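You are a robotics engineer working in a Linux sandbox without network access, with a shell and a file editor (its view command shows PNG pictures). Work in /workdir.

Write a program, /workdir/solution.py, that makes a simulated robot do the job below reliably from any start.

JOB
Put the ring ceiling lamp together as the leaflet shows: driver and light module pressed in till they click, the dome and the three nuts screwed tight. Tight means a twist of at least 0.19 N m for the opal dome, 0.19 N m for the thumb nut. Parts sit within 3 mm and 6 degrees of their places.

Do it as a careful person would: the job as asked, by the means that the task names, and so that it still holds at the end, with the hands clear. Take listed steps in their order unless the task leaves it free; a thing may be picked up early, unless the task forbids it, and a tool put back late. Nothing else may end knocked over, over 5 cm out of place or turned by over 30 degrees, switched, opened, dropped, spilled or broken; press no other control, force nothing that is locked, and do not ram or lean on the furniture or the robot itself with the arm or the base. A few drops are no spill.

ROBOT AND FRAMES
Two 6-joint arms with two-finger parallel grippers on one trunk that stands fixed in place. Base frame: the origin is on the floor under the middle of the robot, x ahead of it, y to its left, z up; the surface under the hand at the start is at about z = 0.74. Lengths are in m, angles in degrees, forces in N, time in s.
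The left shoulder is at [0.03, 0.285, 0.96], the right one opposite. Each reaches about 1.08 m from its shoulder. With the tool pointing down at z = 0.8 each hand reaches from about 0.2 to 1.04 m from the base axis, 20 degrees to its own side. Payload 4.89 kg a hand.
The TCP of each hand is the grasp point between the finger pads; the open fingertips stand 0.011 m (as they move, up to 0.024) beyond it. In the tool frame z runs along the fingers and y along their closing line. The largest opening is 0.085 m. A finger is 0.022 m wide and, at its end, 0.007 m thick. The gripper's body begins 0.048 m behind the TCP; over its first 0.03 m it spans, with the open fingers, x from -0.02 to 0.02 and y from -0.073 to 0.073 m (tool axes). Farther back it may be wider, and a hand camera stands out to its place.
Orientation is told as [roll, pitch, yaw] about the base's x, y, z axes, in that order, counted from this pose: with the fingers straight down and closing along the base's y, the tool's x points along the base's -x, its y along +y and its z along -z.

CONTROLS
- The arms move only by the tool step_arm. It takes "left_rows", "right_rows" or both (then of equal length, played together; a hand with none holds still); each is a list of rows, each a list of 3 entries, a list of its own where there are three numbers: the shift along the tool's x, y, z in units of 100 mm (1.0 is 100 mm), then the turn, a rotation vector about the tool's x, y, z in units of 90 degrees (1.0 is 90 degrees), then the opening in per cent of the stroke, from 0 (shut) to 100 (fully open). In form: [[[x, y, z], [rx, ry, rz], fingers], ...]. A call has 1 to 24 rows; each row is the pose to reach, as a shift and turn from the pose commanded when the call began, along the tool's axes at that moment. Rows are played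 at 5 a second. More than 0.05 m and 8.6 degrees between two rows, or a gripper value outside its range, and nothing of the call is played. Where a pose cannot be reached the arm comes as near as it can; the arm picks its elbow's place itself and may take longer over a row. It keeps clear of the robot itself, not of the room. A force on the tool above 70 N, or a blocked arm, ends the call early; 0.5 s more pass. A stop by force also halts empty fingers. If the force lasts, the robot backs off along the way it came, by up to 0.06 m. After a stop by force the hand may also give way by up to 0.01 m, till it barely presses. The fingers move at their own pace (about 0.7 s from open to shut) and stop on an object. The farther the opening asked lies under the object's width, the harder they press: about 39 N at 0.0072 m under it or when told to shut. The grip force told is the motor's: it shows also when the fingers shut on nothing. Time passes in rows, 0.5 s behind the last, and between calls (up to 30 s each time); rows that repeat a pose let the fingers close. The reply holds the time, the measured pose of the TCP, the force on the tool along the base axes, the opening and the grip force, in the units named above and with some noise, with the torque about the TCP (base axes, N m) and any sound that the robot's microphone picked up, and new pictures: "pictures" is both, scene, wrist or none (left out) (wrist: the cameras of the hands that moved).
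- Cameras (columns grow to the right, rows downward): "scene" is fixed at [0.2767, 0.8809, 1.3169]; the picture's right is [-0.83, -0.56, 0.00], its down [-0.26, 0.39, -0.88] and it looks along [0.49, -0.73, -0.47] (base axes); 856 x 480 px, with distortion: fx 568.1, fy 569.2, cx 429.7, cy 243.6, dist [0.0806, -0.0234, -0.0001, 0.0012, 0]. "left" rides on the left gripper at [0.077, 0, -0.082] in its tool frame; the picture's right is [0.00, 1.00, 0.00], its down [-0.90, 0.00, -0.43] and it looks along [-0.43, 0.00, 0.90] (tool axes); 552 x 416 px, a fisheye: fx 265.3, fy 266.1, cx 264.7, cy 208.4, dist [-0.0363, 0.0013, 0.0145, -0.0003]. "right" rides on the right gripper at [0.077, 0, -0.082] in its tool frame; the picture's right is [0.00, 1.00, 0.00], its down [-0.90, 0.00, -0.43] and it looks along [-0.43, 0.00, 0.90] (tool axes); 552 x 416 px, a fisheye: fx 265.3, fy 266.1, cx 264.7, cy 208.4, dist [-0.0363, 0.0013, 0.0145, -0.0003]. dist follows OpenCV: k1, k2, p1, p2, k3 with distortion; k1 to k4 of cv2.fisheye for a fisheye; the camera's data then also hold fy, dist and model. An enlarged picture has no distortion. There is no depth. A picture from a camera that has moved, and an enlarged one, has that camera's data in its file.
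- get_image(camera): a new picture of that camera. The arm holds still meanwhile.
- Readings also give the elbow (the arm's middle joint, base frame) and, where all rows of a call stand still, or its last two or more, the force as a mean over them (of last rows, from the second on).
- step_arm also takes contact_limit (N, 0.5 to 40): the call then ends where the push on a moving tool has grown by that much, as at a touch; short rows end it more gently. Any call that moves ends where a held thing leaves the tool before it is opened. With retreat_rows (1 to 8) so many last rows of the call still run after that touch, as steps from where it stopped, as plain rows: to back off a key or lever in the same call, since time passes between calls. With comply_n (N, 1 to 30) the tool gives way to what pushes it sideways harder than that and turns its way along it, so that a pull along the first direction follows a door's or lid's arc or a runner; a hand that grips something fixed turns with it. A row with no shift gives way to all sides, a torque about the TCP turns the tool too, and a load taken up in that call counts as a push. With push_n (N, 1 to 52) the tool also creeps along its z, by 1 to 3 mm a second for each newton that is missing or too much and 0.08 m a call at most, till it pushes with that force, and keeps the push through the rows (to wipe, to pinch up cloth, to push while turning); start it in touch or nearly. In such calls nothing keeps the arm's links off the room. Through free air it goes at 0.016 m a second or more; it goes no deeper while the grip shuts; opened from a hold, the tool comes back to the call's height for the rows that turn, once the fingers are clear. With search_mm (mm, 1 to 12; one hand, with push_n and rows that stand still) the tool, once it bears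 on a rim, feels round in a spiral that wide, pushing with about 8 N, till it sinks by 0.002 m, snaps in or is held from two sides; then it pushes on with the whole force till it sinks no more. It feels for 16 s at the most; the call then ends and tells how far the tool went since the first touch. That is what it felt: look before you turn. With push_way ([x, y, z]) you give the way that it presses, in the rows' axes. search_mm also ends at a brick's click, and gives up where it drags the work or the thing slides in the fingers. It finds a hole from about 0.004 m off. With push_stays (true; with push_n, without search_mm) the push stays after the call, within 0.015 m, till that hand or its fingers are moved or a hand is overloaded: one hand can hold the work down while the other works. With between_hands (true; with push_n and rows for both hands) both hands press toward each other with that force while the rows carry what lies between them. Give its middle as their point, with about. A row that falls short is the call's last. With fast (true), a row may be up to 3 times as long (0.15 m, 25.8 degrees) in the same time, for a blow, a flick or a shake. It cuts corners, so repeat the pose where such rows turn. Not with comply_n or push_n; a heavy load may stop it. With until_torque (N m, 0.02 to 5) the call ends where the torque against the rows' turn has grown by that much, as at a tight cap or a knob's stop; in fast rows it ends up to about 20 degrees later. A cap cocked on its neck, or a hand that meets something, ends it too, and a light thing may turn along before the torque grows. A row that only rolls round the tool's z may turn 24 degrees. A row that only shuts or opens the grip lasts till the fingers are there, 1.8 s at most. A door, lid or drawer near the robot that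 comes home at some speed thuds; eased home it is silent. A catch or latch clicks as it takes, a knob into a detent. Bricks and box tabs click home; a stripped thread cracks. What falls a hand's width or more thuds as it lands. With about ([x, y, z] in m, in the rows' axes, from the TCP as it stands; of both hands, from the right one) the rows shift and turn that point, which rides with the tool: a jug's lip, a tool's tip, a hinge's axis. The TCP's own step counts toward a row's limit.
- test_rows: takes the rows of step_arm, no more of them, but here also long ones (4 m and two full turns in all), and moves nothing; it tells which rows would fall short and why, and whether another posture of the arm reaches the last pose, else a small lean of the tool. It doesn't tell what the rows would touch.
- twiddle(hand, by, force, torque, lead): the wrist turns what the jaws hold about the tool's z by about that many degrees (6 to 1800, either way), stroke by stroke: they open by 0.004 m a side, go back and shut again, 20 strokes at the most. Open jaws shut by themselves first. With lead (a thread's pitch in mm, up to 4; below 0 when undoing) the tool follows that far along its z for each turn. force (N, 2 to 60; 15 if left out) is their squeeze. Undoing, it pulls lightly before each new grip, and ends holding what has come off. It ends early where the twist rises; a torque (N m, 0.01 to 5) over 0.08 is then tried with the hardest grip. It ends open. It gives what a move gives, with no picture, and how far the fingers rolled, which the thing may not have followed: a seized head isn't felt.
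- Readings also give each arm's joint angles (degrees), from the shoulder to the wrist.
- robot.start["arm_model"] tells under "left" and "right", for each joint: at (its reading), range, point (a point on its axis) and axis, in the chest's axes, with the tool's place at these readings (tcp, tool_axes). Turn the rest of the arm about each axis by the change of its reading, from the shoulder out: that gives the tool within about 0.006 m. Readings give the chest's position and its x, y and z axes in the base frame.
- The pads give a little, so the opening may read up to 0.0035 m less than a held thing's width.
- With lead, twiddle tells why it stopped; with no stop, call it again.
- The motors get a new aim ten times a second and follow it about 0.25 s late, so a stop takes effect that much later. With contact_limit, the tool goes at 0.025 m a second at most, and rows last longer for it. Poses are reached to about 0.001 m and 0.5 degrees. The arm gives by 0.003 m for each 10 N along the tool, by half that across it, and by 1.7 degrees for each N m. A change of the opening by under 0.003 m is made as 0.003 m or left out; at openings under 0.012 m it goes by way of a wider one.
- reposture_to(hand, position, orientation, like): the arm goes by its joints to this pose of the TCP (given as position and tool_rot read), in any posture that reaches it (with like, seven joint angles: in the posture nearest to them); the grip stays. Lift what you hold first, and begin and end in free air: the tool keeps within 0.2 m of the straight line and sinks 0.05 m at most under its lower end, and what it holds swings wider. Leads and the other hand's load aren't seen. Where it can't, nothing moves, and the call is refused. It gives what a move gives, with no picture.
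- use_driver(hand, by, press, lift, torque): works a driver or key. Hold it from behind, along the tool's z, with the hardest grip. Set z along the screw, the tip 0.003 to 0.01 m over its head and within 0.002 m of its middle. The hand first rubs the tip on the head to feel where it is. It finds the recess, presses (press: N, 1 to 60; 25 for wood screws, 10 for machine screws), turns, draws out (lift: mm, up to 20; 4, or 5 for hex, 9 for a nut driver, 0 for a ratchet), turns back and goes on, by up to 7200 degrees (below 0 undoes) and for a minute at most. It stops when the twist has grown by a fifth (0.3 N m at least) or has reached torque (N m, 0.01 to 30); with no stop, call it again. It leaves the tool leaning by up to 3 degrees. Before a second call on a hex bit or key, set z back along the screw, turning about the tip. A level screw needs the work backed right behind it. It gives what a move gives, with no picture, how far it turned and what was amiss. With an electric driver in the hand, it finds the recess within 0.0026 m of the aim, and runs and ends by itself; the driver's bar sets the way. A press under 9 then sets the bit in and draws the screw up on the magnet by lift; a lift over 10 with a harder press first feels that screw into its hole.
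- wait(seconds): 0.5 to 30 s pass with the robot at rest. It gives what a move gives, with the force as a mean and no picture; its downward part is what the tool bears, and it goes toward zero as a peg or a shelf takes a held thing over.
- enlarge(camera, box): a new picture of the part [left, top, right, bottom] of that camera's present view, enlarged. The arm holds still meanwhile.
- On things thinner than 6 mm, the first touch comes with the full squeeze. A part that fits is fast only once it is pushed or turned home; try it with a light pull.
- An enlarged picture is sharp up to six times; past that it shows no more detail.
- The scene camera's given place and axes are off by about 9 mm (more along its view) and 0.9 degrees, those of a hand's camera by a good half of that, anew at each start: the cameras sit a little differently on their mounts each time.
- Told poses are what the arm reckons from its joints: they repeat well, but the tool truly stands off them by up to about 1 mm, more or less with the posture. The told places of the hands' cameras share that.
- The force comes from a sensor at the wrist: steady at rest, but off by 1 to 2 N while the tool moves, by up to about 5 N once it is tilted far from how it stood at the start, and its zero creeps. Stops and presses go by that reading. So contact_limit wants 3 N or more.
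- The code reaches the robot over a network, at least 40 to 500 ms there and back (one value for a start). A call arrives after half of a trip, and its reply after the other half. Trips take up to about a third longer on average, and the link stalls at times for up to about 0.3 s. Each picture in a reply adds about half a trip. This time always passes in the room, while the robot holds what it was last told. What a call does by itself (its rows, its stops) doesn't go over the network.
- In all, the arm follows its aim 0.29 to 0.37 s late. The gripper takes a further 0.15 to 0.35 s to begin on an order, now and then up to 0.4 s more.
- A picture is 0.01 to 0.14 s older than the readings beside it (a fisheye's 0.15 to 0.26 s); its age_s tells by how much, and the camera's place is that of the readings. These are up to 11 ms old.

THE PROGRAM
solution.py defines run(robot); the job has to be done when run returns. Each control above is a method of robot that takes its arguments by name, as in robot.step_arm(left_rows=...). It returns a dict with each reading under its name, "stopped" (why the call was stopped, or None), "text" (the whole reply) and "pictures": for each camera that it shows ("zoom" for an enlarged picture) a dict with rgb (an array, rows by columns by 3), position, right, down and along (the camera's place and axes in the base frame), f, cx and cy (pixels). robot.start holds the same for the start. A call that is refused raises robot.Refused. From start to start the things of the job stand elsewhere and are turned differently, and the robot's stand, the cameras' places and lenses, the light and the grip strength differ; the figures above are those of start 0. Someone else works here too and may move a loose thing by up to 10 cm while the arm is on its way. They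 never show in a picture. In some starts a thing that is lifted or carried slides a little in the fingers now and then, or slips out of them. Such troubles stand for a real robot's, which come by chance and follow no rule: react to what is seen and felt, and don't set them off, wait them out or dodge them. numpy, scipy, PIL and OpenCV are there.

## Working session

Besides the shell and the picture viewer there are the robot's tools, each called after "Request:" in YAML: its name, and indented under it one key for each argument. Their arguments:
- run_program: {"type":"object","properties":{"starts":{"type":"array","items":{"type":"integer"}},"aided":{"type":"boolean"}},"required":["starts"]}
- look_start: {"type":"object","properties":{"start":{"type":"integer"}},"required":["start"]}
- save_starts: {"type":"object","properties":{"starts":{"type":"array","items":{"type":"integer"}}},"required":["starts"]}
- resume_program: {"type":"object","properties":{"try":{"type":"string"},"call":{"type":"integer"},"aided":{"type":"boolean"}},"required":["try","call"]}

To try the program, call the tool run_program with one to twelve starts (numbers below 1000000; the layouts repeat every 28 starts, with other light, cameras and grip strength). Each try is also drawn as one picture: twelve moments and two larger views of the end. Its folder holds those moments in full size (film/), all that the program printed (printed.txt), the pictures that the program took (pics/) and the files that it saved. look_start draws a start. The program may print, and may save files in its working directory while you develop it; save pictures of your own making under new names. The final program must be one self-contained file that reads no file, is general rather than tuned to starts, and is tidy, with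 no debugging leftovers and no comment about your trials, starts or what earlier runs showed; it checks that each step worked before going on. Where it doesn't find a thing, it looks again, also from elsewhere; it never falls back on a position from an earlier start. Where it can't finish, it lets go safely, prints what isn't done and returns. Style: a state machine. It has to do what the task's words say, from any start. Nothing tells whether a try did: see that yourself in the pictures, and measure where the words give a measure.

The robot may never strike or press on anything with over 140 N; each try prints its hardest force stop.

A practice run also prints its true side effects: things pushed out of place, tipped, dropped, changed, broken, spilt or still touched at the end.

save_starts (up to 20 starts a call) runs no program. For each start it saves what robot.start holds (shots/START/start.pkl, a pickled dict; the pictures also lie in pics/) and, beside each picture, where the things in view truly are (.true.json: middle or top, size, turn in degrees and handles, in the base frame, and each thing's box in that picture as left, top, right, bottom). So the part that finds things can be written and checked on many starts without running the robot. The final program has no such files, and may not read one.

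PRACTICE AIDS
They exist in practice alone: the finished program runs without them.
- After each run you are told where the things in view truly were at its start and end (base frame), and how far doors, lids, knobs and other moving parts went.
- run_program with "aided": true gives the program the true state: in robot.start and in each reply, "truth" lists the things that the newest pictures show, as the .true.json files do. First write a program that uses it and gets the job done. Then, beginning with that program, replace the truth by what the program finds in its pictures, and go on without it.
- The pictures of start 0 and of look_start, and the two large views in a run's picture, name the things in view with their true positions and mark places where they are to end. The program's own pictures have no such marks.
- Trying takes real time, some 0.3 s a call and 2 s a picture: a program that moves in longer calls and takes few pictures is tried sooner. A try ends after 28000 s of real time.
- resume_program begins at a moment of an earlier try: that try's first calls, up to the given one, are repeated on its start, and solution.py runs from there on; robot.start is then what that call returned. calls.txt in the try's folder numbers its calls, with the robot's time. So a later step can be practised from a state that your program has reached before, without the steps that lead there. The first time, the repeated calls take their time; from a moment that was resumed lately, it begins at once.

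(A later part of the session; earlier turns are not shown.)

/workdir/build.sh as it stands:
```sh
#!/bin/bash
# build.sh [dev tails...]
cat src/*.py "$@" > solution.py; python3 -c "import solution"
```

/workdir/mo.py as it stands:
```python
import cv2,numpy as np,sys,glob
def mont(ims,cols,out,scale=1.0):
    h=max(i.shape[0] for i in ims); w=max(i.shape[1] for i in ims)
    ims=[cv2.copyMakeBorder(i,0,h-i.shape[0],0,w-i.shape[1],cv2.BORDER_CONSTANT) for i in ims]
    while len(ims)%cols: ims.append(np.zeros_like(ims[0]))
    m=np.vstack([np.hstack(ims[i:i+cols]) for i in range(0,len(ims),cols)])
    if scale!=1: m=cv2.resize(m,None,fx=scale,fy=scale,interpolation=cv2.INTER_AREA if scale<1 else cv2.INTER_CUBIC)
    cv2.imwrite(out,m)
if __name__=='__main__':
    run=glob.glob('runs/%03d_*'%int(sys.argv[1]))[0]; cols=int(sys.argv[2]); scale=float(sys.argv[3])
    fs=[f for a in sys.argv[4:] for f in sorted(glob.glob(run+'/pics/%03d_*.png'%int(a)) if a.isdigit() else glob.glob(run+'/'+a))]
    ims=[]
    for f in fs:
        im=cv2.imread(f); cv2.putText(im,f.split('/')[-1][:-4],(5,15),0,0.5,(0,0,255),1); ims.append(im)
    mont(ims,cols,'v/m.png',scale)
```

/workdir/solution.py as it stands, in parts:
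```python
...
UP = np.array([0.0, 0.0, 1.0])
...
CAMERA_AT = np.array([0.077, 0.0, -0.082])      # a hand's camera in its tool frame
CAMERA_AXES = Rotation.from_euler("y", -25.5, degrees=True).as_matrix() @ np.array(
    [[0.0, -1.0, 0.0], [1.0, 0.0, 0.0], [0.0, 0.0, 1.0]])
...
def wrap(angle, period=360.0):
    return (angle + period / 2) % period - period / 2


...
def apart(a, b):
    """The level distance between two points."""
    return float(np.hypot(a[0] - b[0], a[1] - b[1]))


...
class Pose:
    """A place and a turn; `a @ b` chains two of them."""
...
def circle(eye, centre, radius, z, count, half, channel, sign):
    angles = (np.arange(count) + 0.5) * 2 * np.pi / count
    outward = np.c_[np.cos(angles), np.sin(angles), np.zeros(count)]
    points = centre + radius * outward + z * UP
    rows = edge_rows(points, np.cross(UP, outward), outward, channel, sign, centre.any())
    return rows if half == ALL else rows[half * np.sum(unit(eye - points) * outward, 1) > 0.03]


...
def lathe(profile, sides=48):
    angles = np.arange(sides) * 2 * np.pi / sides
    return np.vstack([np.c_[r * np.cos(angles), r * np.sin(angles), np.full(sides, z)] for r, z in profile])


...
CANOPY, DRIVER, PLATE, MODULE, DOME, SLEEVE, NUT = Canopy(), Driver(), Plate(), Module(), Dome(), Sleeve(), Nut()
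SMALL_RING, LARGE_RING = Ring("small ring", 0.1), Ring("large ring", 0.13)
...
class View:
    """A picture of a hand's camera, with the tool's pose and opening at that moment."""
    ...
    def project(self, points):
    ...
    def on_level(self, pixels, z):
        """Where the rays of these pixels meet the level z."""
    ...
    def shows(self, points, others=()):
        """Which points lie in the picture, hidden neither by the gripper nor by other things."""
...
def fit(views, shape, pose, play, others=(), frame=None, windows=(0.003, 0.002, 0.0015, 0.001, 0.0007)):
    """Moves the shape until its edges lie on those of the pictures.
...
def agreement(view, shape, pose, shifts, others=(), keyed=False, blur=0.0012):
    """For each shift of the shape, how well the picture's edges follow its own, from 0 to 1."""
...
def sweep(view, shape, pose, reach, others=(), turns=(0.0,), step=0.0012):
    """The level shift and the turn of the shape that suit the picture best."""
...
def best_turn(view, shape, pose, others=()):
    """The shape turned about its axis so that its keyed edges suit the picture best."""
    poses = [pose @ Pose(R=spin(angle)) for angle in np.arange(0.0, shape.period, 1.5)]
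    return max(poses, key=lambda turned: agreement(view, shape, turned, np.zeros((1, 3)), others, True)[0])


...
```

View /workdir/v/m.png

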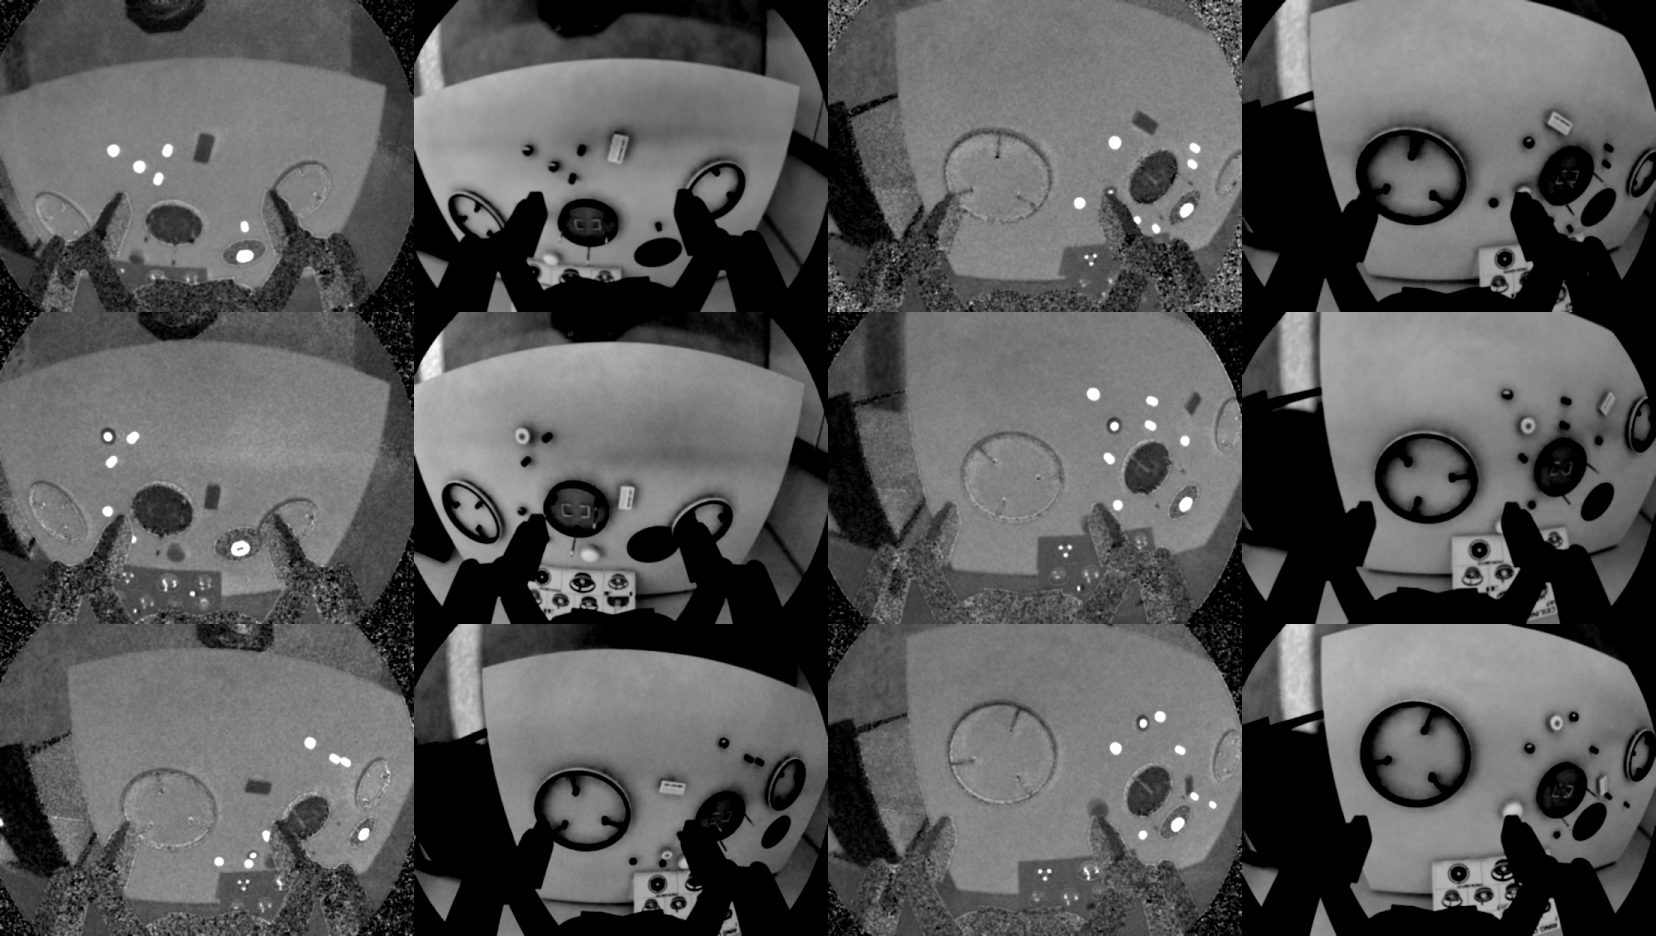

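```bash
cd /workdir && cat > src/d_find.py <<'EOF'

# ---------------------------------------------------------------------------------------------
# Finding things on the table
# ---------------------------------------------------------------------------------------------

CELL = 0.0025
GRID = np.dstack(np.meshgrid(np.arange(0.2, 1.3, CELL), np.arange(-0.8, 0.9, CELL), [0.0], indexing="ij"))
LEVEL = np.array([0.002, 0.002, 0.0002, 0.05, 0.05, 3.0])       # the play of a thing that lies on the table


def band(inner, outer):
    """A ring-shaped kernel over the grid's cells."""
    line_up = np.arange(-int(outer / CELL), int(outer / CELL) + 1) * CELL
    radius = np.hypot(line_up[:, None], line_up)
    kernel = ((radius >= inner) & (radius <= outer)).astype(np.float32)
    return kernel / kernel.sum()


def spread(mask, kernel):
    return cv2.filter2D(mask.astype(np.float32), -1, kernel, borderType=cv2.BORDER_CONSTANT)


class Chart:
    """A picture as a map of the table: which cells are in sight, and which dark, brass, white or bare."""

    def __init__(self, view, table):
        self.view, self.table, self.level = view, table, table + 0.012
        coarse = np.dstack(np.meshgrid(np.arange(1.5, view.size[0], 4), np.arange(1.5, view.size[1], 4)))
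        open_sky = view.shows(view.on_level(coarse, self.level).reshape(-1, 3)).reshape(coarse.shape[:2])
        in_sight = cv2.resize(ndimage.binary_erosion(open_sky).astype(np.float32), tuple(view.size.tolist()))
        logs = np.log(cv2.GaussianBlur(view.rgb, (0, 0), 0.9) + 8)
        pixels = view.project(GRID + self.level * UP).astype(np.float32)
        seen, grey, hue = (cv2.remap(image, pixels, None, cv2.INTER_LINEAR)
                           for image in (in_sight, logs.mean(2), logs[..., :2].mean(2) - logs[..., 2]))
        self.seen = seen > 0.5
        in_picture = in_sight > 0.5
        light = np.percentile(logs.mean(2)[in_picture], 70)
        lit = in_picture & (np.abs(logs.mean(2) - light) < 0.25)
        grey, hue = grey - light, hue - np.percentile((logs[..., :2].mean(2) - logs[..., 2])[lit], 62)
        self.brass = self.seen & (hue > 0.22)
        self.dark = self.seen & (grey < -0.62) & ~self.brass
        self.white = self.seen & ~self.dark & ~self.brass & ((hue < -0.032) | (grey > 0.22))
        self.bare = self.seen & ~(self.dark | self.brass | self.white)

    def share(self, mask, inner, outer, least=0.4):
        """For each cell, the share that the mask has of what is in sight in a ring around it."""
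        kernel = band(inner, outer)
        seen = spread(self.seen, kernel)
        return spread(mask, kernel) / np.maximum(seen, least)

    def peaks(self, score, least, gap, height, count):
        """The places of the best scores, as feet of things that show at this height."""
        score, places = score.copy(), []
        while len(places) < count and score.max() > least:
            near = ndimage.label(score > 0.97 * score.max())[0]
            top = np.unravel_index(score.argmax(), score.shape)
            place = GRID[near == near[top]].mean(0)
            score[(np.linalg.norm(GRID - place, axis=2) < gap) | (near == near[top])] = -1
            pixel = self.view.project(place + self.level * UP)
            places.append(self.view.on_level(pixel, self.table + height) - height * UP)
        return places

    def wheels(self, radius, height, hollow):
        """Where a dark disc or ring of this radius, at this height, may be."""
        radius *= (self.view.camera.p[2] - self.level) / (self.view.camera.p[2] - self.table - height)
        score = self.share(self.dark, radius - 0.009, radius - 0.002) - self.share(self.dark, radius + 0.012, radius + 0.02)
        if hollow:
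            score -= 0.5 * self.share(self.dark, radius - 0.03, radius - 0.022)
        return self.peaks(score, 0.35, 0.04, height, 2)

    def brass_spots(self):
        return self.peaks(self.share(self.brass, 0.0, 0.009, 0.7), 0.55, 0.022, 0.012, 14)

    def white_spots(self):
        filled = ndimage.binary_closing(self.white | self.brass, iterations=2) & (self.share(self.white, 0.0, 0.016) > 0.3)
        score = self.share(filled, 0.0, 0.014, 0.7) + 0.3 * self.share(filled, 0.0, 0.03, 0.7)
        return self.peaks(score * (self.share(self.bare, 0.045, 0.06) > 0.45), 0.75, 0.04, 0.016, 8)


def spot(view, shape, pose, reach, others=(), turned=False):
    """Fits the shape near a rough pose; with `turned`, its turn about its axis is unknown too."""
    step = float(np.clip(np.linalg.norm(pose.p - view.camera.p) / 200, 0.0012, 0.0025))
    turns = np.arange(0.0, 180.0, 10.0) if turned and shape is DRIVER else (0.0,)
    pose = sweep(view, shape, pose, reach, others, turns, step)
    if turned and shape.period and shape is not DRIVER:
        pose = best_turn(view, shape, pose, others)
    return fit([view], shape, pose, LEVEL * [2, 2, 1, 1, 1, 1], others)


def merit(view, found, others):
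    """How surely a fit shows its shape: its edges must lie where they should, and be strong."""
    strength = agreement(view, found.shape, found.pose, np.zeros((1, 3)), others, blur=0.0)[0]
    return found.share + 0.5 * strength


def detect(chart, shapes, known):
    """The loose parts of these shapes that the chart shows, besides the known things."""
    view, found = chart.view, []

    def identify(places, family, reach):
        family = [shape for shape in family if shape in shapes]
        for place in places if family else ():
            others = known + [(thing.shape, thing.pose) for thing in found]
            sight = place + 0.012 * UP
            if family[0].radius < 0.05 and not view.shows(sight[None], others)[0]:
                continue
            fits = [spot(view, shape, Pose(place), reach, others, True) for shape in family]
            best = max(fits, key=lambda each: merit(view, each, others))
            best.all = [(f.shape.name, round(f.share, 2), f.count, round(merit(view, f, others), 2)) for f in fits]
            if best.share > 0.55 and best.count > 35 and all(apart(best.pose.p, pose.p) > 0.015 for _, pose in others):
                found.append(best)

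    identify(chart.wheels(LARGE_RING.radius, 0.024, True), [LARGE_RING], 0.012)
    identify(chart.wheels(SMALL_RING.radius, 0.024, True), [SMALL_RING], 0.012)
    identify(chart.wheels(CANOPY.radius, 0.018, False), [CANOPY], 0.014)
    identify(chart.wheels(PLATE.radius, 0.002, False), [PLATE], 0.012)
    identify(chart.white_spots(), [DRIVER, MODULE, DOME], 0.012)
    identify(chart.brass_spots(), [SLEEVE, NUT], 0.008)
    return found
EOF
./build.sh && cat > t.py <<'EOF'
from solution import *
import pickle,json,time,sys
from mo import mont
NAMES={'canopy':'lamp canopy','driver':'lamp driver','cover plate':'cover plate','light module':'light module','dome':'opal dome','small ring':'small light ring','large ring':'large light ring','sleeve':'spacer sleeve','nut':'thumb nut'}
ims=[]
ALLS=[CANOPY,DRIVER,PLATE,MODULE,DOME,SLEEVE,NUT,SMALL_RING,LARGE_RING]
for s in map(int,sys.argv[1:]):
  for c in('left','right'):
    st=pickle.load(open('shots/%d/start.pkl'%s,'rb')); T=json.load(open('shots/%d/pics/000_scene.true.json'%s))['things']
    v=View(st['pictures'][c],st[c+'_position'],.085,Pose(CAMERA_AT,CAMERA_AXES))
    t0=time.time(); ch=Chart(v,.74); t1=time.time(); fs=detect(ch,ALLS,[]); t2=time.time()
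    im=np.zeros(ch.seen.shape+(3,),np.uint8); im[ch.bare]=(120,150,160); im[ch.dark]=(60,30,30); im[ch.white]=255; im[ch.brass]=(0,180,255)
    out=[]; used=set()
    for f in fs:
        d,k=min((apart(t['centre'],f.pose.p),k) for k,t in enumerate(T)); t=T[k]
        ok=d<.03 and t['name']==NAMES[f.shape.name]; dy=wrap(f.pose.yaw-t['yaw'],f.shape.period) if f.shape.period>30 else 0
        used.add(k if ok else -1)
        if not ok or abs(dy)>4: out.append('BAD %s d%.0f(%s) dy%.0f %s'%(f.shape.name,d*1000,t['name'],dy,f.all))
        elif f.share<.75: out.append('%s %.2f'%(f.shape.name,f.share))
        cv2.circle(im,(int((f.pose.p[1]+.8)/CELL),int((f.pose.p[0]-.2)/CELL)),int(f.shape.radius/CELL)+2,(0,255,0) if ok else (0,0,255),1)
    for k,t in enumerate(T):
        if k not in used and t['name']!='leaflet':
            r=t['size'][0]/2; vis=v.shows(np.array(t['centre'])+lathe([(r,0)],12)).mean()
            if vis>.7: out.append('MISS %s %.2f'%(t['name'],vis))
    print(s,c,'%.1f %.1f'%(t1-t0,t2-t1),len(fs),' | '.join(out)); ims.append(im)
mont(ims[:12],3,'v/m.png',.8)
EOF
python3 t.py 0 1 2 3 4 5 6 7 8 9 10 11 12 13
```

```text
0 left 0.1 8.4 9 canopy 0.55 | BAD dome d372(small light ring) dy0 [('driver', np.float64(0.59), 68, np.float64(0.81)), ('light module', np.float64(0.23), 110, np.float64(0.34)), ('dome', np.float64(0.62), 56, np.float64(0.9))] | BAD driver d352(thumb nut) dy37 [('driver', np.float64(0.79), 53, np.float64(0.96)), ('light module', np.float64(0.4), 72, np.float64(0.5)), ('dome', np.float64(0.4), 47, np.float64(0.55))] | sleeve 0.60 | sleeve 0.60 | BAD nut d24(cover plate) dy0 [('sleeve', np.float64(0.26), 80, np.float64(0.37)), ('nut', np.float64(0.57), 72, np.float64(0.75))] | BAD nut d11(cover plate) dy0 [('sleeve', np.float64(0.34), 70, np.float64(0.46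)), ('nut', np.float64(0.57), 54, np.float64(0.77))] | MISS spacer sleeve 1.00 | MISS thumb nut 1.00 | MISS thumb nut 1.00
0 right 0.1 7.4 8 large ring 0.60 | BAD driver d233(lamp driver) dy-75 [('driver', np.float64(0.57), 90, np.float64(0.79)), ('light module', np.float64(0.23), 116, np.float64(0.34)), ('dome', np.float64(0.47), 68, np.float64(0.66))] | BAD dome d170(opal dome) dy0 [('driver', np.float64(0.67), 90, np.float64(0.85)), ('light module', np.float64(0.25), 116, np.float64(0.37)), ('dome', np.float64(0.63), 71, np.float64(0.86))] | BAD driver d20(opal dome) dy33 [('driver', np.float64(0.66), 90, np.float64(0.88)), ('light module', np.float64(0.37), 116, np.float64(0.53)), ('dome', np.float64(0.64), 90, np.float64(0.87))] | driver 0.56 | BAD nut d19(spacer sleeve) dy0 [('sleeve', np.float64(0.48), 80, np.float64(0.88)), ('nut', np.float64(0.67), 72, np.float64(1.01))] | MISS small light ring 1.00 | MISS spacer sleeve 1.00 | MISS light module 1.00 | MISS opal dome 1.00 | MISS thumb nut 1.00 | MISS thumb nut 1.00 | MISS thumb nut 1.00
1 left 0.1 9.0 7 small ring 0.61 | canopy 0.68 | BAD driver d87(spacer sleeve) dy-0 [('driver', np.float64(0.61), 90, np.float64(0.84)), ('light module', np.float64(0.34), 116, np.float64(0.49)), ('dome', np.float64(0.48), 90, np.float64(0.71))] | sleeve 0.61 | MISS cover plate 1.00 | MISS lamp driver 1.00 | MISS light module 1.00 | MISS thumb nut 1.00 | MISS thumb nut 1.00 | MISS thumb nut 1.00
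1 right 0.1 8.1 4 large ring 0.70 | BAD driver d150(opal dome) dy-9 [('driver', np.float64(0.69), 77, np.float64(0.85)), ('light module', np.float64(0.23), 116, np.float64(0.32)), ('dome', np.float64(0.49), 90, np.float64(0.64))] | MISS cover plate 0.75 | MISS spacer sleeve 1.00 | MISS spacer sleeve 1.00 | MISS thumb nut 1.00 | MISS thumb nut 1.00
2 left 0.1 9.0 4 sleeve 0.59 | sleeve 0.65 | sleeve 0.74 | MISS cover plate 1.00 | MISS small light ring 0.83 | MISS lamp driver 1.00 | MISS light module 1.00 | MISS thumb nut 1.00 | MISS thumb nut 1.00 | MISS thumb nut 1.00
2 right 0.1 9.3 7 large ring 0.75 | canopy 0.69 | BAD driver d161(opal dome) dy67 [('driver', np.float64(0.63), 90, np.float64(0.81)), ('light module', np.float64(0.19), 116, np.float64(0.27)), ('dome', np.float64(0.5), 90, np.float64(0.66))] | BAD driver d460(thumb nut) dy66 [('driver', np.float64(0.64), 55, np.float64(0.87)), ('light module', np.float64(0.09), 78, np.float64(0.15)), ('dome', np.float64(0.3), 40, np.float64(0.45))] | BAD dome d136(opal dome) dy0 [('driver', np.float64(0.22), 32, np.float64(0.47)), ('light module', np.float64(0.4), 85, np.float64(0.54)), ('dome', np.float64(0.64), 39, np.float64(0.88))] | BAD nut d8(spacer sleeve) dy0 [('sleeve', np.float64(0.44), 80, np.float64(0.78)), ('nut', np.float64(0.57), 72, np.float64(0.89))] | BAD sleeve d8(thumb nut) dy0 [('sleeve', np.float64(0.59), 80, np.float64(0.9)), ('nut', np.float64(0.4), 72, np.float64(0.84))] | MISS cover plate 1.00 | MISS spacer sleeve 1.00 | MISS spacer sleeve 1.00 | MISS spacer sleeve 1.00 | MISS lamp driver 1.00 | MISS light module 1.00 | MISS thumb nut 1.00 | MISS thumb nut 1.00 | MISS thumb nut 1.00
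3 left 0.1 9.1 9 large ring 0.73 | canopy 0.73 | cover plate 0.61 | BAD driver d112(thumb nut) dy52 [('driver', np.float64(0.57), 90, np.float64(0.76)), ('light module', np.float64(0.16), 116, np.float64(0.29)), ('dome', np.float64(0.46), 68, np.float64(0.67))] | BAD sleeve d223(thumb nut) dy0 [('sleeve', np.float64(0.74), 38, np.float64(1.13)), ('nut', np.float64(0.41), 63, np.float64(0.68))] | MISS lamp driver 1.00 | MISS light module 1.00 | MISS thumb nut 1.00 | MISS thumb nut 1.00
3 right 0.1 7.0 7 large ring 0.74 | BAD driver d76(thumb nut) dy-27 [('driver', np.float64(0.62), 90, np.float64(0.8)), ('light module', np.float64(0.19), 116, np.float64(0.27)), ('dome', np.float64(0.44), 90, np.float64(0.6))] | BAD driver d9(lamp driver) dy-21 [('driver', np.float64(0.57), 63, np.float64(0.75)), ('light module', np.float64(0.39), 116, np.float64(0.49)), ('dome', np.float64(0.24), 50, np.float64(0.4))] | BAD nut d19(spacer sleeve) dy0 [('sleeve', np.float64(0.55), 55, np.float64(0.69)), ('nut', np.float64(0.62), 56, np.float64(0.78))] | MISS cover plate 1.00 | MISS spacer sleeve 1.00 | MISS light module 1.00 | MISS thumb nut 1.00
4 left 0.1 9.0 9 BAD canopy d4(lamp canopy) dy116 [('canopy', np.float64(0.6), 134, np.float64(0.97))] | cover plate 0.65 | BAD driver d317(small light ring) dy-26 [('driver', np.float64(0.58), 90, np.float64(0.83)), ('light module', np.float64(0.27), 116, np.float64(0.37)), ('dome', np.float64(0.27), 73, np.float64(0.43))] | nut 0.58 | nut 0.65 | MISS lamp driver 1.00 | MISS light module 1.00 | MISS thumb nut 1.00
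4 right 0.1 9.3 11 large ring 0.61 | BAD small ring d15(small light ring) dy-23 [('small ring', np.float64(0.91), 57, np.float64(1.34))] | canopy 0.72 | BAD driver d300(opal dome) dy-88 [('driver', np.float64(0.59), 90, np.float64(0.77)), ('light module', np.float64(0.25), 116, np.float64(0.35)), ('dome', np.float64(0.37), 90, np.float64(0.53))] | BAD driver d222(opal dome) dy86 [('driver', np.float64(0.59), 90, np.float64(0.77)), ('light module', np.float64(0.25), 116, np.float64(0.37)), ('dome', np.float64(0.46), 90, np.float64(0.61))] | driver 0.62 | dome 0.69 | sleeve 0.74 | BAD nut d8(spacer sleeve) dy0 [('sleeve', np.float64(0.62), 48, np.float64(0.96)), ('nut', np.float64(0.69), 42, np.float64(1.0))] | BAD nut d10(spacer sleeve) dy0 [('sleeve', np.float64(0.56), 80, np.float64(0.92)), ('nut', np.float64(0.65), 72, np.float64(0.99))] | BAD sleeve d7(thumb nut) dy0 [('sleeve', np.float64(1.0), 36, np.float64(1.46)), ('nut', np.float64(0.8), 46, np.float64(1.27))] | MISS cover plate 1.00 | MISS spacer sleeve 1.00 | MISS spacer sleeve 1.00 | MISS light module 1.00 | MISS thumb nut 1.00 | MISS thumb nut 1.00 | MISS thumb nut 0.75
5 left 0.1 8.0 10 canopy 0.59 | cover plate 0.57 | BAD driver d480(small light ring) dy13 [('driver', np.float64(0.59), 90, np.float64(0.82)), ('light module', np.float64(0.25), 116, np.float64(0.33)), ('dome', np.float64(0.42), 76, np.float64(0.58))] | BAD dome d166(opal dome) dy0 [('driver', np.float64(0.47), 90, np.float64(0.65)), ('light module', np.float64(0.35), 105, np.float64(0.47)), ('dome', np.float64(0.58), 62, np.float64(0.75))] | BAD driver d180(cover plate) dy5 [('driver', np.float64(0.64), 90, np.float64(0.87)), ('light module', np.float64(0.45), 116, np.float64(0.57)), ('dome', np.float64(0.59), 66, np.float64(0.78))] | MISS lamp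 driver 1.00 | MISS light module 1.00
5 right 0.1 8.2 7 BAD canopy d2(lamp canopy) dy125 [('canopy', np.float64(0.84), 75, np.float64(1.28))] | sleeve 0.56 | nut 0.58 | MISS lamp driver 1.00 | MISS light module 1.00 | MISS thumb nut 1.00 | MISS thumb nut 1.00
6 left 0.1 8.2 11 large ring 0.70 | cover plate 0.69 | BAD driver d96(spacer sleeve) dy1 [('driver', np.float64(0.56), 90, np.float64(0.75)), ('light module', np.float64(0.16), 116, np.float64(0.29)), ('dome', np.float64(0.33), 90, np.float64(0.47))] | BAD driver d131(cover plate) dy-1 [('driver', np.float64(0.6), 90, np.float64(0.83)), ('light module', np.float64(0.3), 116, np.float64(0.45)), ('dome', np.float64(0.51), 90, np.float64(0.78))] | BAD driver d83(opal dome) dy-54 [('driver', np.float64(0.6), 67, np.float64(0.86)), ('light module', np.float64(0.24), 116, np.float64(0.38)), ('dome', np.float64(0.46), 71, np.float64(0.69))] | nut 0.67 | sleeve 0.66 | sleeve 0.60 | MISS lamp driver 1.00 | MISS light module 1.00 | MISS thumb nut 1.00 | MISS thumb nut 1.00
6 right 0.1 10.0 8 BAD large ring d32(small light ring) dy17 [('large ring', np.float64(0.57), 63, np.float64(0.85))] | BAD small ring d38(small light ring) dy18 [('small ring', np.float64(0.61), 93, np.float64(0.92))] | BAD cover plate d3(cover plate) dy-8 [('cover plate', np.float64(0.61), 171, np.float64(0.85))] | BAD driver d164(opal dome) dy-61 [('driver', np.float64(0.63), 90, np.float64(0.8)), ('light module', np.float64(0.21), 116, np.float64(0.29)), ('dome', np.float64(0.42), 90, np.float64(0.58))] | driver 0.67 | sleeve 0.64 | MISS large light ring 1.00 | MISS spacer sleeve 1.00 | MISS light module 1.00 | MISS thumb nut 1.00 | MISS thumb nut 1.00 | MISS thumb nut 1.00
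7 left 0.1 8.3 6 large ring 0.73 | small ring 0.68 | canopy 0.67 | BAD driver d254(opal dome) dy-66 [('driver', np.float64(0.64), 90, np.float64(0.91)), ('light module', np.float64(0.24), 116, np.float64(0.38)), ('dome', np.float64(0.43), 74, np.float64(0.66))] | sleeve 0.56 | sleeve 0.66 | MISS lamp driver 1.00 | MISS thumb nut 1.00
7 right 0.1 9.6 10 small ring 0.68 | BAD canopy d6(lamp canopy) dy9 [('canopy', np.float64(0.75), 173, np.float64(1.09))] | BAD cover plate d6(cover plate) dy-31 [('cover plate', np.float64(0.64), 165, np.float64(0.85))] | BAD driver d98(thumb nut) dy-49 [('driver', np.float64(0.63), 90, np.float64(0.84)), ('light module', np.float64(0.22), 116, np.float64(0.32)), ('dome', np.float64(0.48), 90, np.float64(0.64))] | BAD driver d222(thumb nut) dy-77 [('driver', np.float64(0.56), 90, np.float64(0.75)), ('light module', np.float64(0.21), 116, np.float64(0.28)), ('dome', np.float64(0.44), 72, np.float64(0.59))] | nut 0.64 | nut 0.61 | MISS lamp driver 1.00 | MISS light module 1.00 | MISS thumb nut 1.00
8 left 0.1 10.0 9 large ring 0.69 | small ring 0.65 | cover plate 0.61 | nut 0.56 | MISS lamp driver 1.00 | MISS light module 1.00 | MISS thumb nut 1.00
8 right 0.1 5.5 5 canopy 0.56 | driver 0.70 | BAD sleeve d16(thumb nut) dy0 [('sleeve', np.float64(0.56), 80, np.float64(0.85)), ('nut', np.float64(0.35), 72, np.float64(0.76))] | BAD nut d3(spacer sleeve) dy0 [('sleeve', np.float64(0.44), 80, np.float64(0.77)), ('nut', np.float64(0.57), 72, np.float64(0.88))] | BAD nut d13(spacer sleeve) dy0 [('sleeve', np.float64(0.39), 80, np.float64(0.73)), ('nut', np.float64(0.57), 72, np.float64(0.87))] | MISS large light ring 0.83 | MISS spacer sleeve 1.00 | MISS spacer sleeve 1.00 | MISS spacer sleeve 1.00 | MISS light module 1.00 | MISS thumb nut 1.00 | MISS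 thumb nut 1.00 | MISS thumb nut 1.00
9 left 0.1 9.8 12 large ring 0.68 | canopy 0.71 | cover plate 0.68 | BAD dome d195(thumb nut) dy0 [('driver', np.float64(0.57), 87, np.float64(0.79)), ('light module', np.float64(0.34), 116, np.float64(0.45)), ('dome', np.float64(0.69), 67, np.float64(0.85))] | BAD dome d223(cover plate) dy0 [('driver', np.float64(0.72), 67, np.float64(1.02)), ('light module', np.float64(0.34), 116, np.float64(0.53)), ('dome', np.float64(0.81), 48, np.float64(1.1))] | BAD dome d153(opal dome) dy0 [('driver', np.float64(0.47), 57, np.float64(0.67)), ('light module', np.float64(0.32), 100, np.float64(0.46)), ('dome', np.float64(0.6), 65, np.float64(0.76))] | nut 0.61 | MISS lamp driver 1.00 | MISS light module 1.00 | MISS thumb nut 0.75
9 right 0.1 4.7 7 BAD driver d277(opal dome) dy16 [('driver', np.float64(0.59), 87, np.float64(0.82)), ('light module', np.float64(0.24), 116, np.float64(0.36)), ('dome', np.float64(0.56), 90, np.float64(0.71))] | BAD driver d331(opal dome) dy-51 [('driver', np.float64(0.72), 46, np.float64(1.06)), ('light module', np.float64(0.27), 62, np.float64(0.41)), ('dome', np.float64(0.16), 51, np.float64(0.34))] | driver 0.56 | BAD driver d434(large light ring) dy89 [('driver', np.float64(0.57), 58, np.float64(0.8)), ('light module', np.float64(0.25), 75, np.float64(0.37)), ('dome', np.float64(0.13), 55, np.float64(0.22))] | sleeve 0.61 | sleeve 0.61 | MISS lamp canopy 1.00 | MISS cover plate 1.00 | MISS large light ring 1.00 | MISS light module 1.00 | MISS thumb nut 1.00 | MISS thumb nut 1.00
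10 left 0.1 9.4 9 cover plate 0.62 | BAD driver d65(lamp canopy) dy35 [('driver', np.float64(0.61), 36, np.float64(0.87)), ('light module', np.float64(0.21), 82, np.float64(0.28)), ('dome', np.float64(0.21), 70, np.float64(0.35))] | nut 0.58 | sleeve 0.69 | sleeve 0.72 | MISS lamp driver 1.00 | MISS light module 1.00 | MISS thumb nut 1.00
10 right 0.1 5.7 8 BAD driver d343(large light ring) dy70 [('driver', np.float64(0.73), 90, np.float64(0.99)), ('light module', np.float64(0.26), 101, np.float64(0.34)), ('dome', np.float64(0.23), 74, np.float64(0.3))] | BAD driver d148(opal dome) dy12 [('driver', np.float64(0.57), 90, np.float64(0.75)), ('light module', np.float64(0.16), 116, np.float64(0.24)), ('dome', np.float64(0.53), 90, np.float64(0.7))] | dome 0.71 | sleeve 0.74 | nut 0.57 | MISS lamp canopy 1.00 | MISS large light ring 1.00 | MISS light module 1.00 | MISS thumb nut 1.00
11 left 0.1 8.6 11 large ring 0.74 | canopy 0.59 | cover plate 0.66 | BAD driver d240(cover plate) dy10 [('driver', np.float64(0.6), 90, np.float64(0.93)), ('light module', np.float64(0.31), 116, np.float64(0.51)), ('dome', np.float64(0.54), 90, np.float64(0.85))] | BAD driver d152(cover plate) dy-89 [('driver', np.float64(0.61), 90, np.float64(0.9)), ('light module', np.float64(0.35), 116, np.float64(0.51)), ('dome', np.float64(0.51), 90, np.float64(0.76))] | nut 0.61 | sleeve 0.71 | sleeve 0.65 | MISS light module 1.00
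11 right 0.1 9.8 9 cover plate 0.59 | BAD driver d99(opal dome) dy5 [('driver', np.float64(0.63), 90, np.float64(0.84)), ('light module', np.float64(0.25), 116, np.float64(0.34)), ('dome', np.float64(0.49), 90, np.float64(0.66))] | sleeve 0.72 | nut 0.57 | MISS light module 1.00 | MISS thumb nut 1.00
12 left 0.1 8.3 9 large ring 0.59 | BAD cover plate d363(small light ring) dy16 [('cover plate', np.float64(0.57), 40, np.float64(0.81))] | BAD driver d149(thumb nut) dy-39 [('driver', np.float64(0.6), 90, np.float64(0.89)), ('light module', np.float64(0.27), 116, np.float64(0.44)), ('dome', np.float64(0.47), 90, np.float64(0.7))] | nut 0.58 | MISS lamp canopy 1.00 | MISS cover plate 1.00 | MISS small light ring 1.00 | MISS lamp driver 1.00 | MISS light module 1.00
12 right 0.1 8.6 8 BAD driver d251(opal dome) dy-76 [('driver', np.float64(0.59), 90, np.float64(0.77)), ('light module', np.float64(0.22), 116, np.float64(0.3)), ('dome', np.float64(0.51), 90, np.float64(0.67))] | BAD driver d377(large light ring) dy34 [('driver', np.float64(0.63), 90, np.float64(0.91)), ('light module', np.float64(0.22), 116, np.float64(0.29)), ('dome', np.float64(0.27), 90, np.float64(0.42))] | BAD driver d441(opal dome) dy-78 [('driver', np.float64(0.88), 58, np.float64(1.27)), ('light module', np.float64(0.36), 70, np.float64(0.49)), ('dome', np.float64(0.42), 50, np.float64(0.64))] | sleeve 0.56 | MISS cover plate 1.00 | MISS spacer sleeve 1.00 | MISS lamp driver 1.00 | MISS light module 1.00 | MISS thumb nut 1.00 | MISS thumb nut 1.00
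13 left 0.1 10.2 11 small ring 0.74 | canopy 0.70 | cover plate 0.64 | BAD driver d177(cover plate) dy-0 [('driver', np.float64(0.66), 90, np.float64(0.86)), ('light module', np.float64(0.34), 116, np.float64(0.46)), ('dome', np.float64(0.53), 74, np.float64(0.71))] | BAD driver d156(cover plate) dy0 [('driver', np.float64(0.75), 53, np.float64(1.01)), ('light module', np.float64(0.33), 106, np.float64(0.5)), ('dome', np.float64(0.67), 52, np.float64(0.98))] | BAD driver d324(small light ring) dy-72 [('driver', np.float64(0.8), 55, np.float64(1.09)), ('light module', np.float64(0.33), 79, np.float64(0.48)), ('dome', np.float64(0.4), 52, np.float64(0.62))] | driver 0.66 | sleeve 0.74 | sleeve 0.72 | MISS light module 1.00 | MISS thumb nut 1.00 | MISS thumb nut 1.00
13 right 0.1 7.0 11 small ring 0.73 | BAD canopy d12(lamp canopy) dy-123 [('canopy', np.float64(0.67), 145, np.float64(1.03))] | cover plate 0.58 | BAD driver d137(opal dome) dy7 [('driver', np.float64(0.63), 90, np.float64(0.83)), ('light module', np.float64(0.22), 116, np.float64(0.31)), ('dome', np.float64(0.5), 90, np.float64(0.67))] | dome 0.74 | BAD dome d123(opal dome) dy0 [('driver', np.float64(0.57), 46, np.float64(0.75)), ('light module', np.float64(0.33), 106, np.float64(0.48)), ('dome', np.float64(0.55), 76, np.float64(0.76))] | nut 0.58 | BAD nut d41(cover plate) dy0 [('sleeve', np.float64(0.39), 54, np.float64(0.56)), ('nut', np.float64(0.56), 36, np.float64(0.69))] | MISS large light ring 1.00 | MISS lamp driver 1.00 | MISS light module 1.00 | MISS thumb nut 1.00 | MISS thumb nut 1.00
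```

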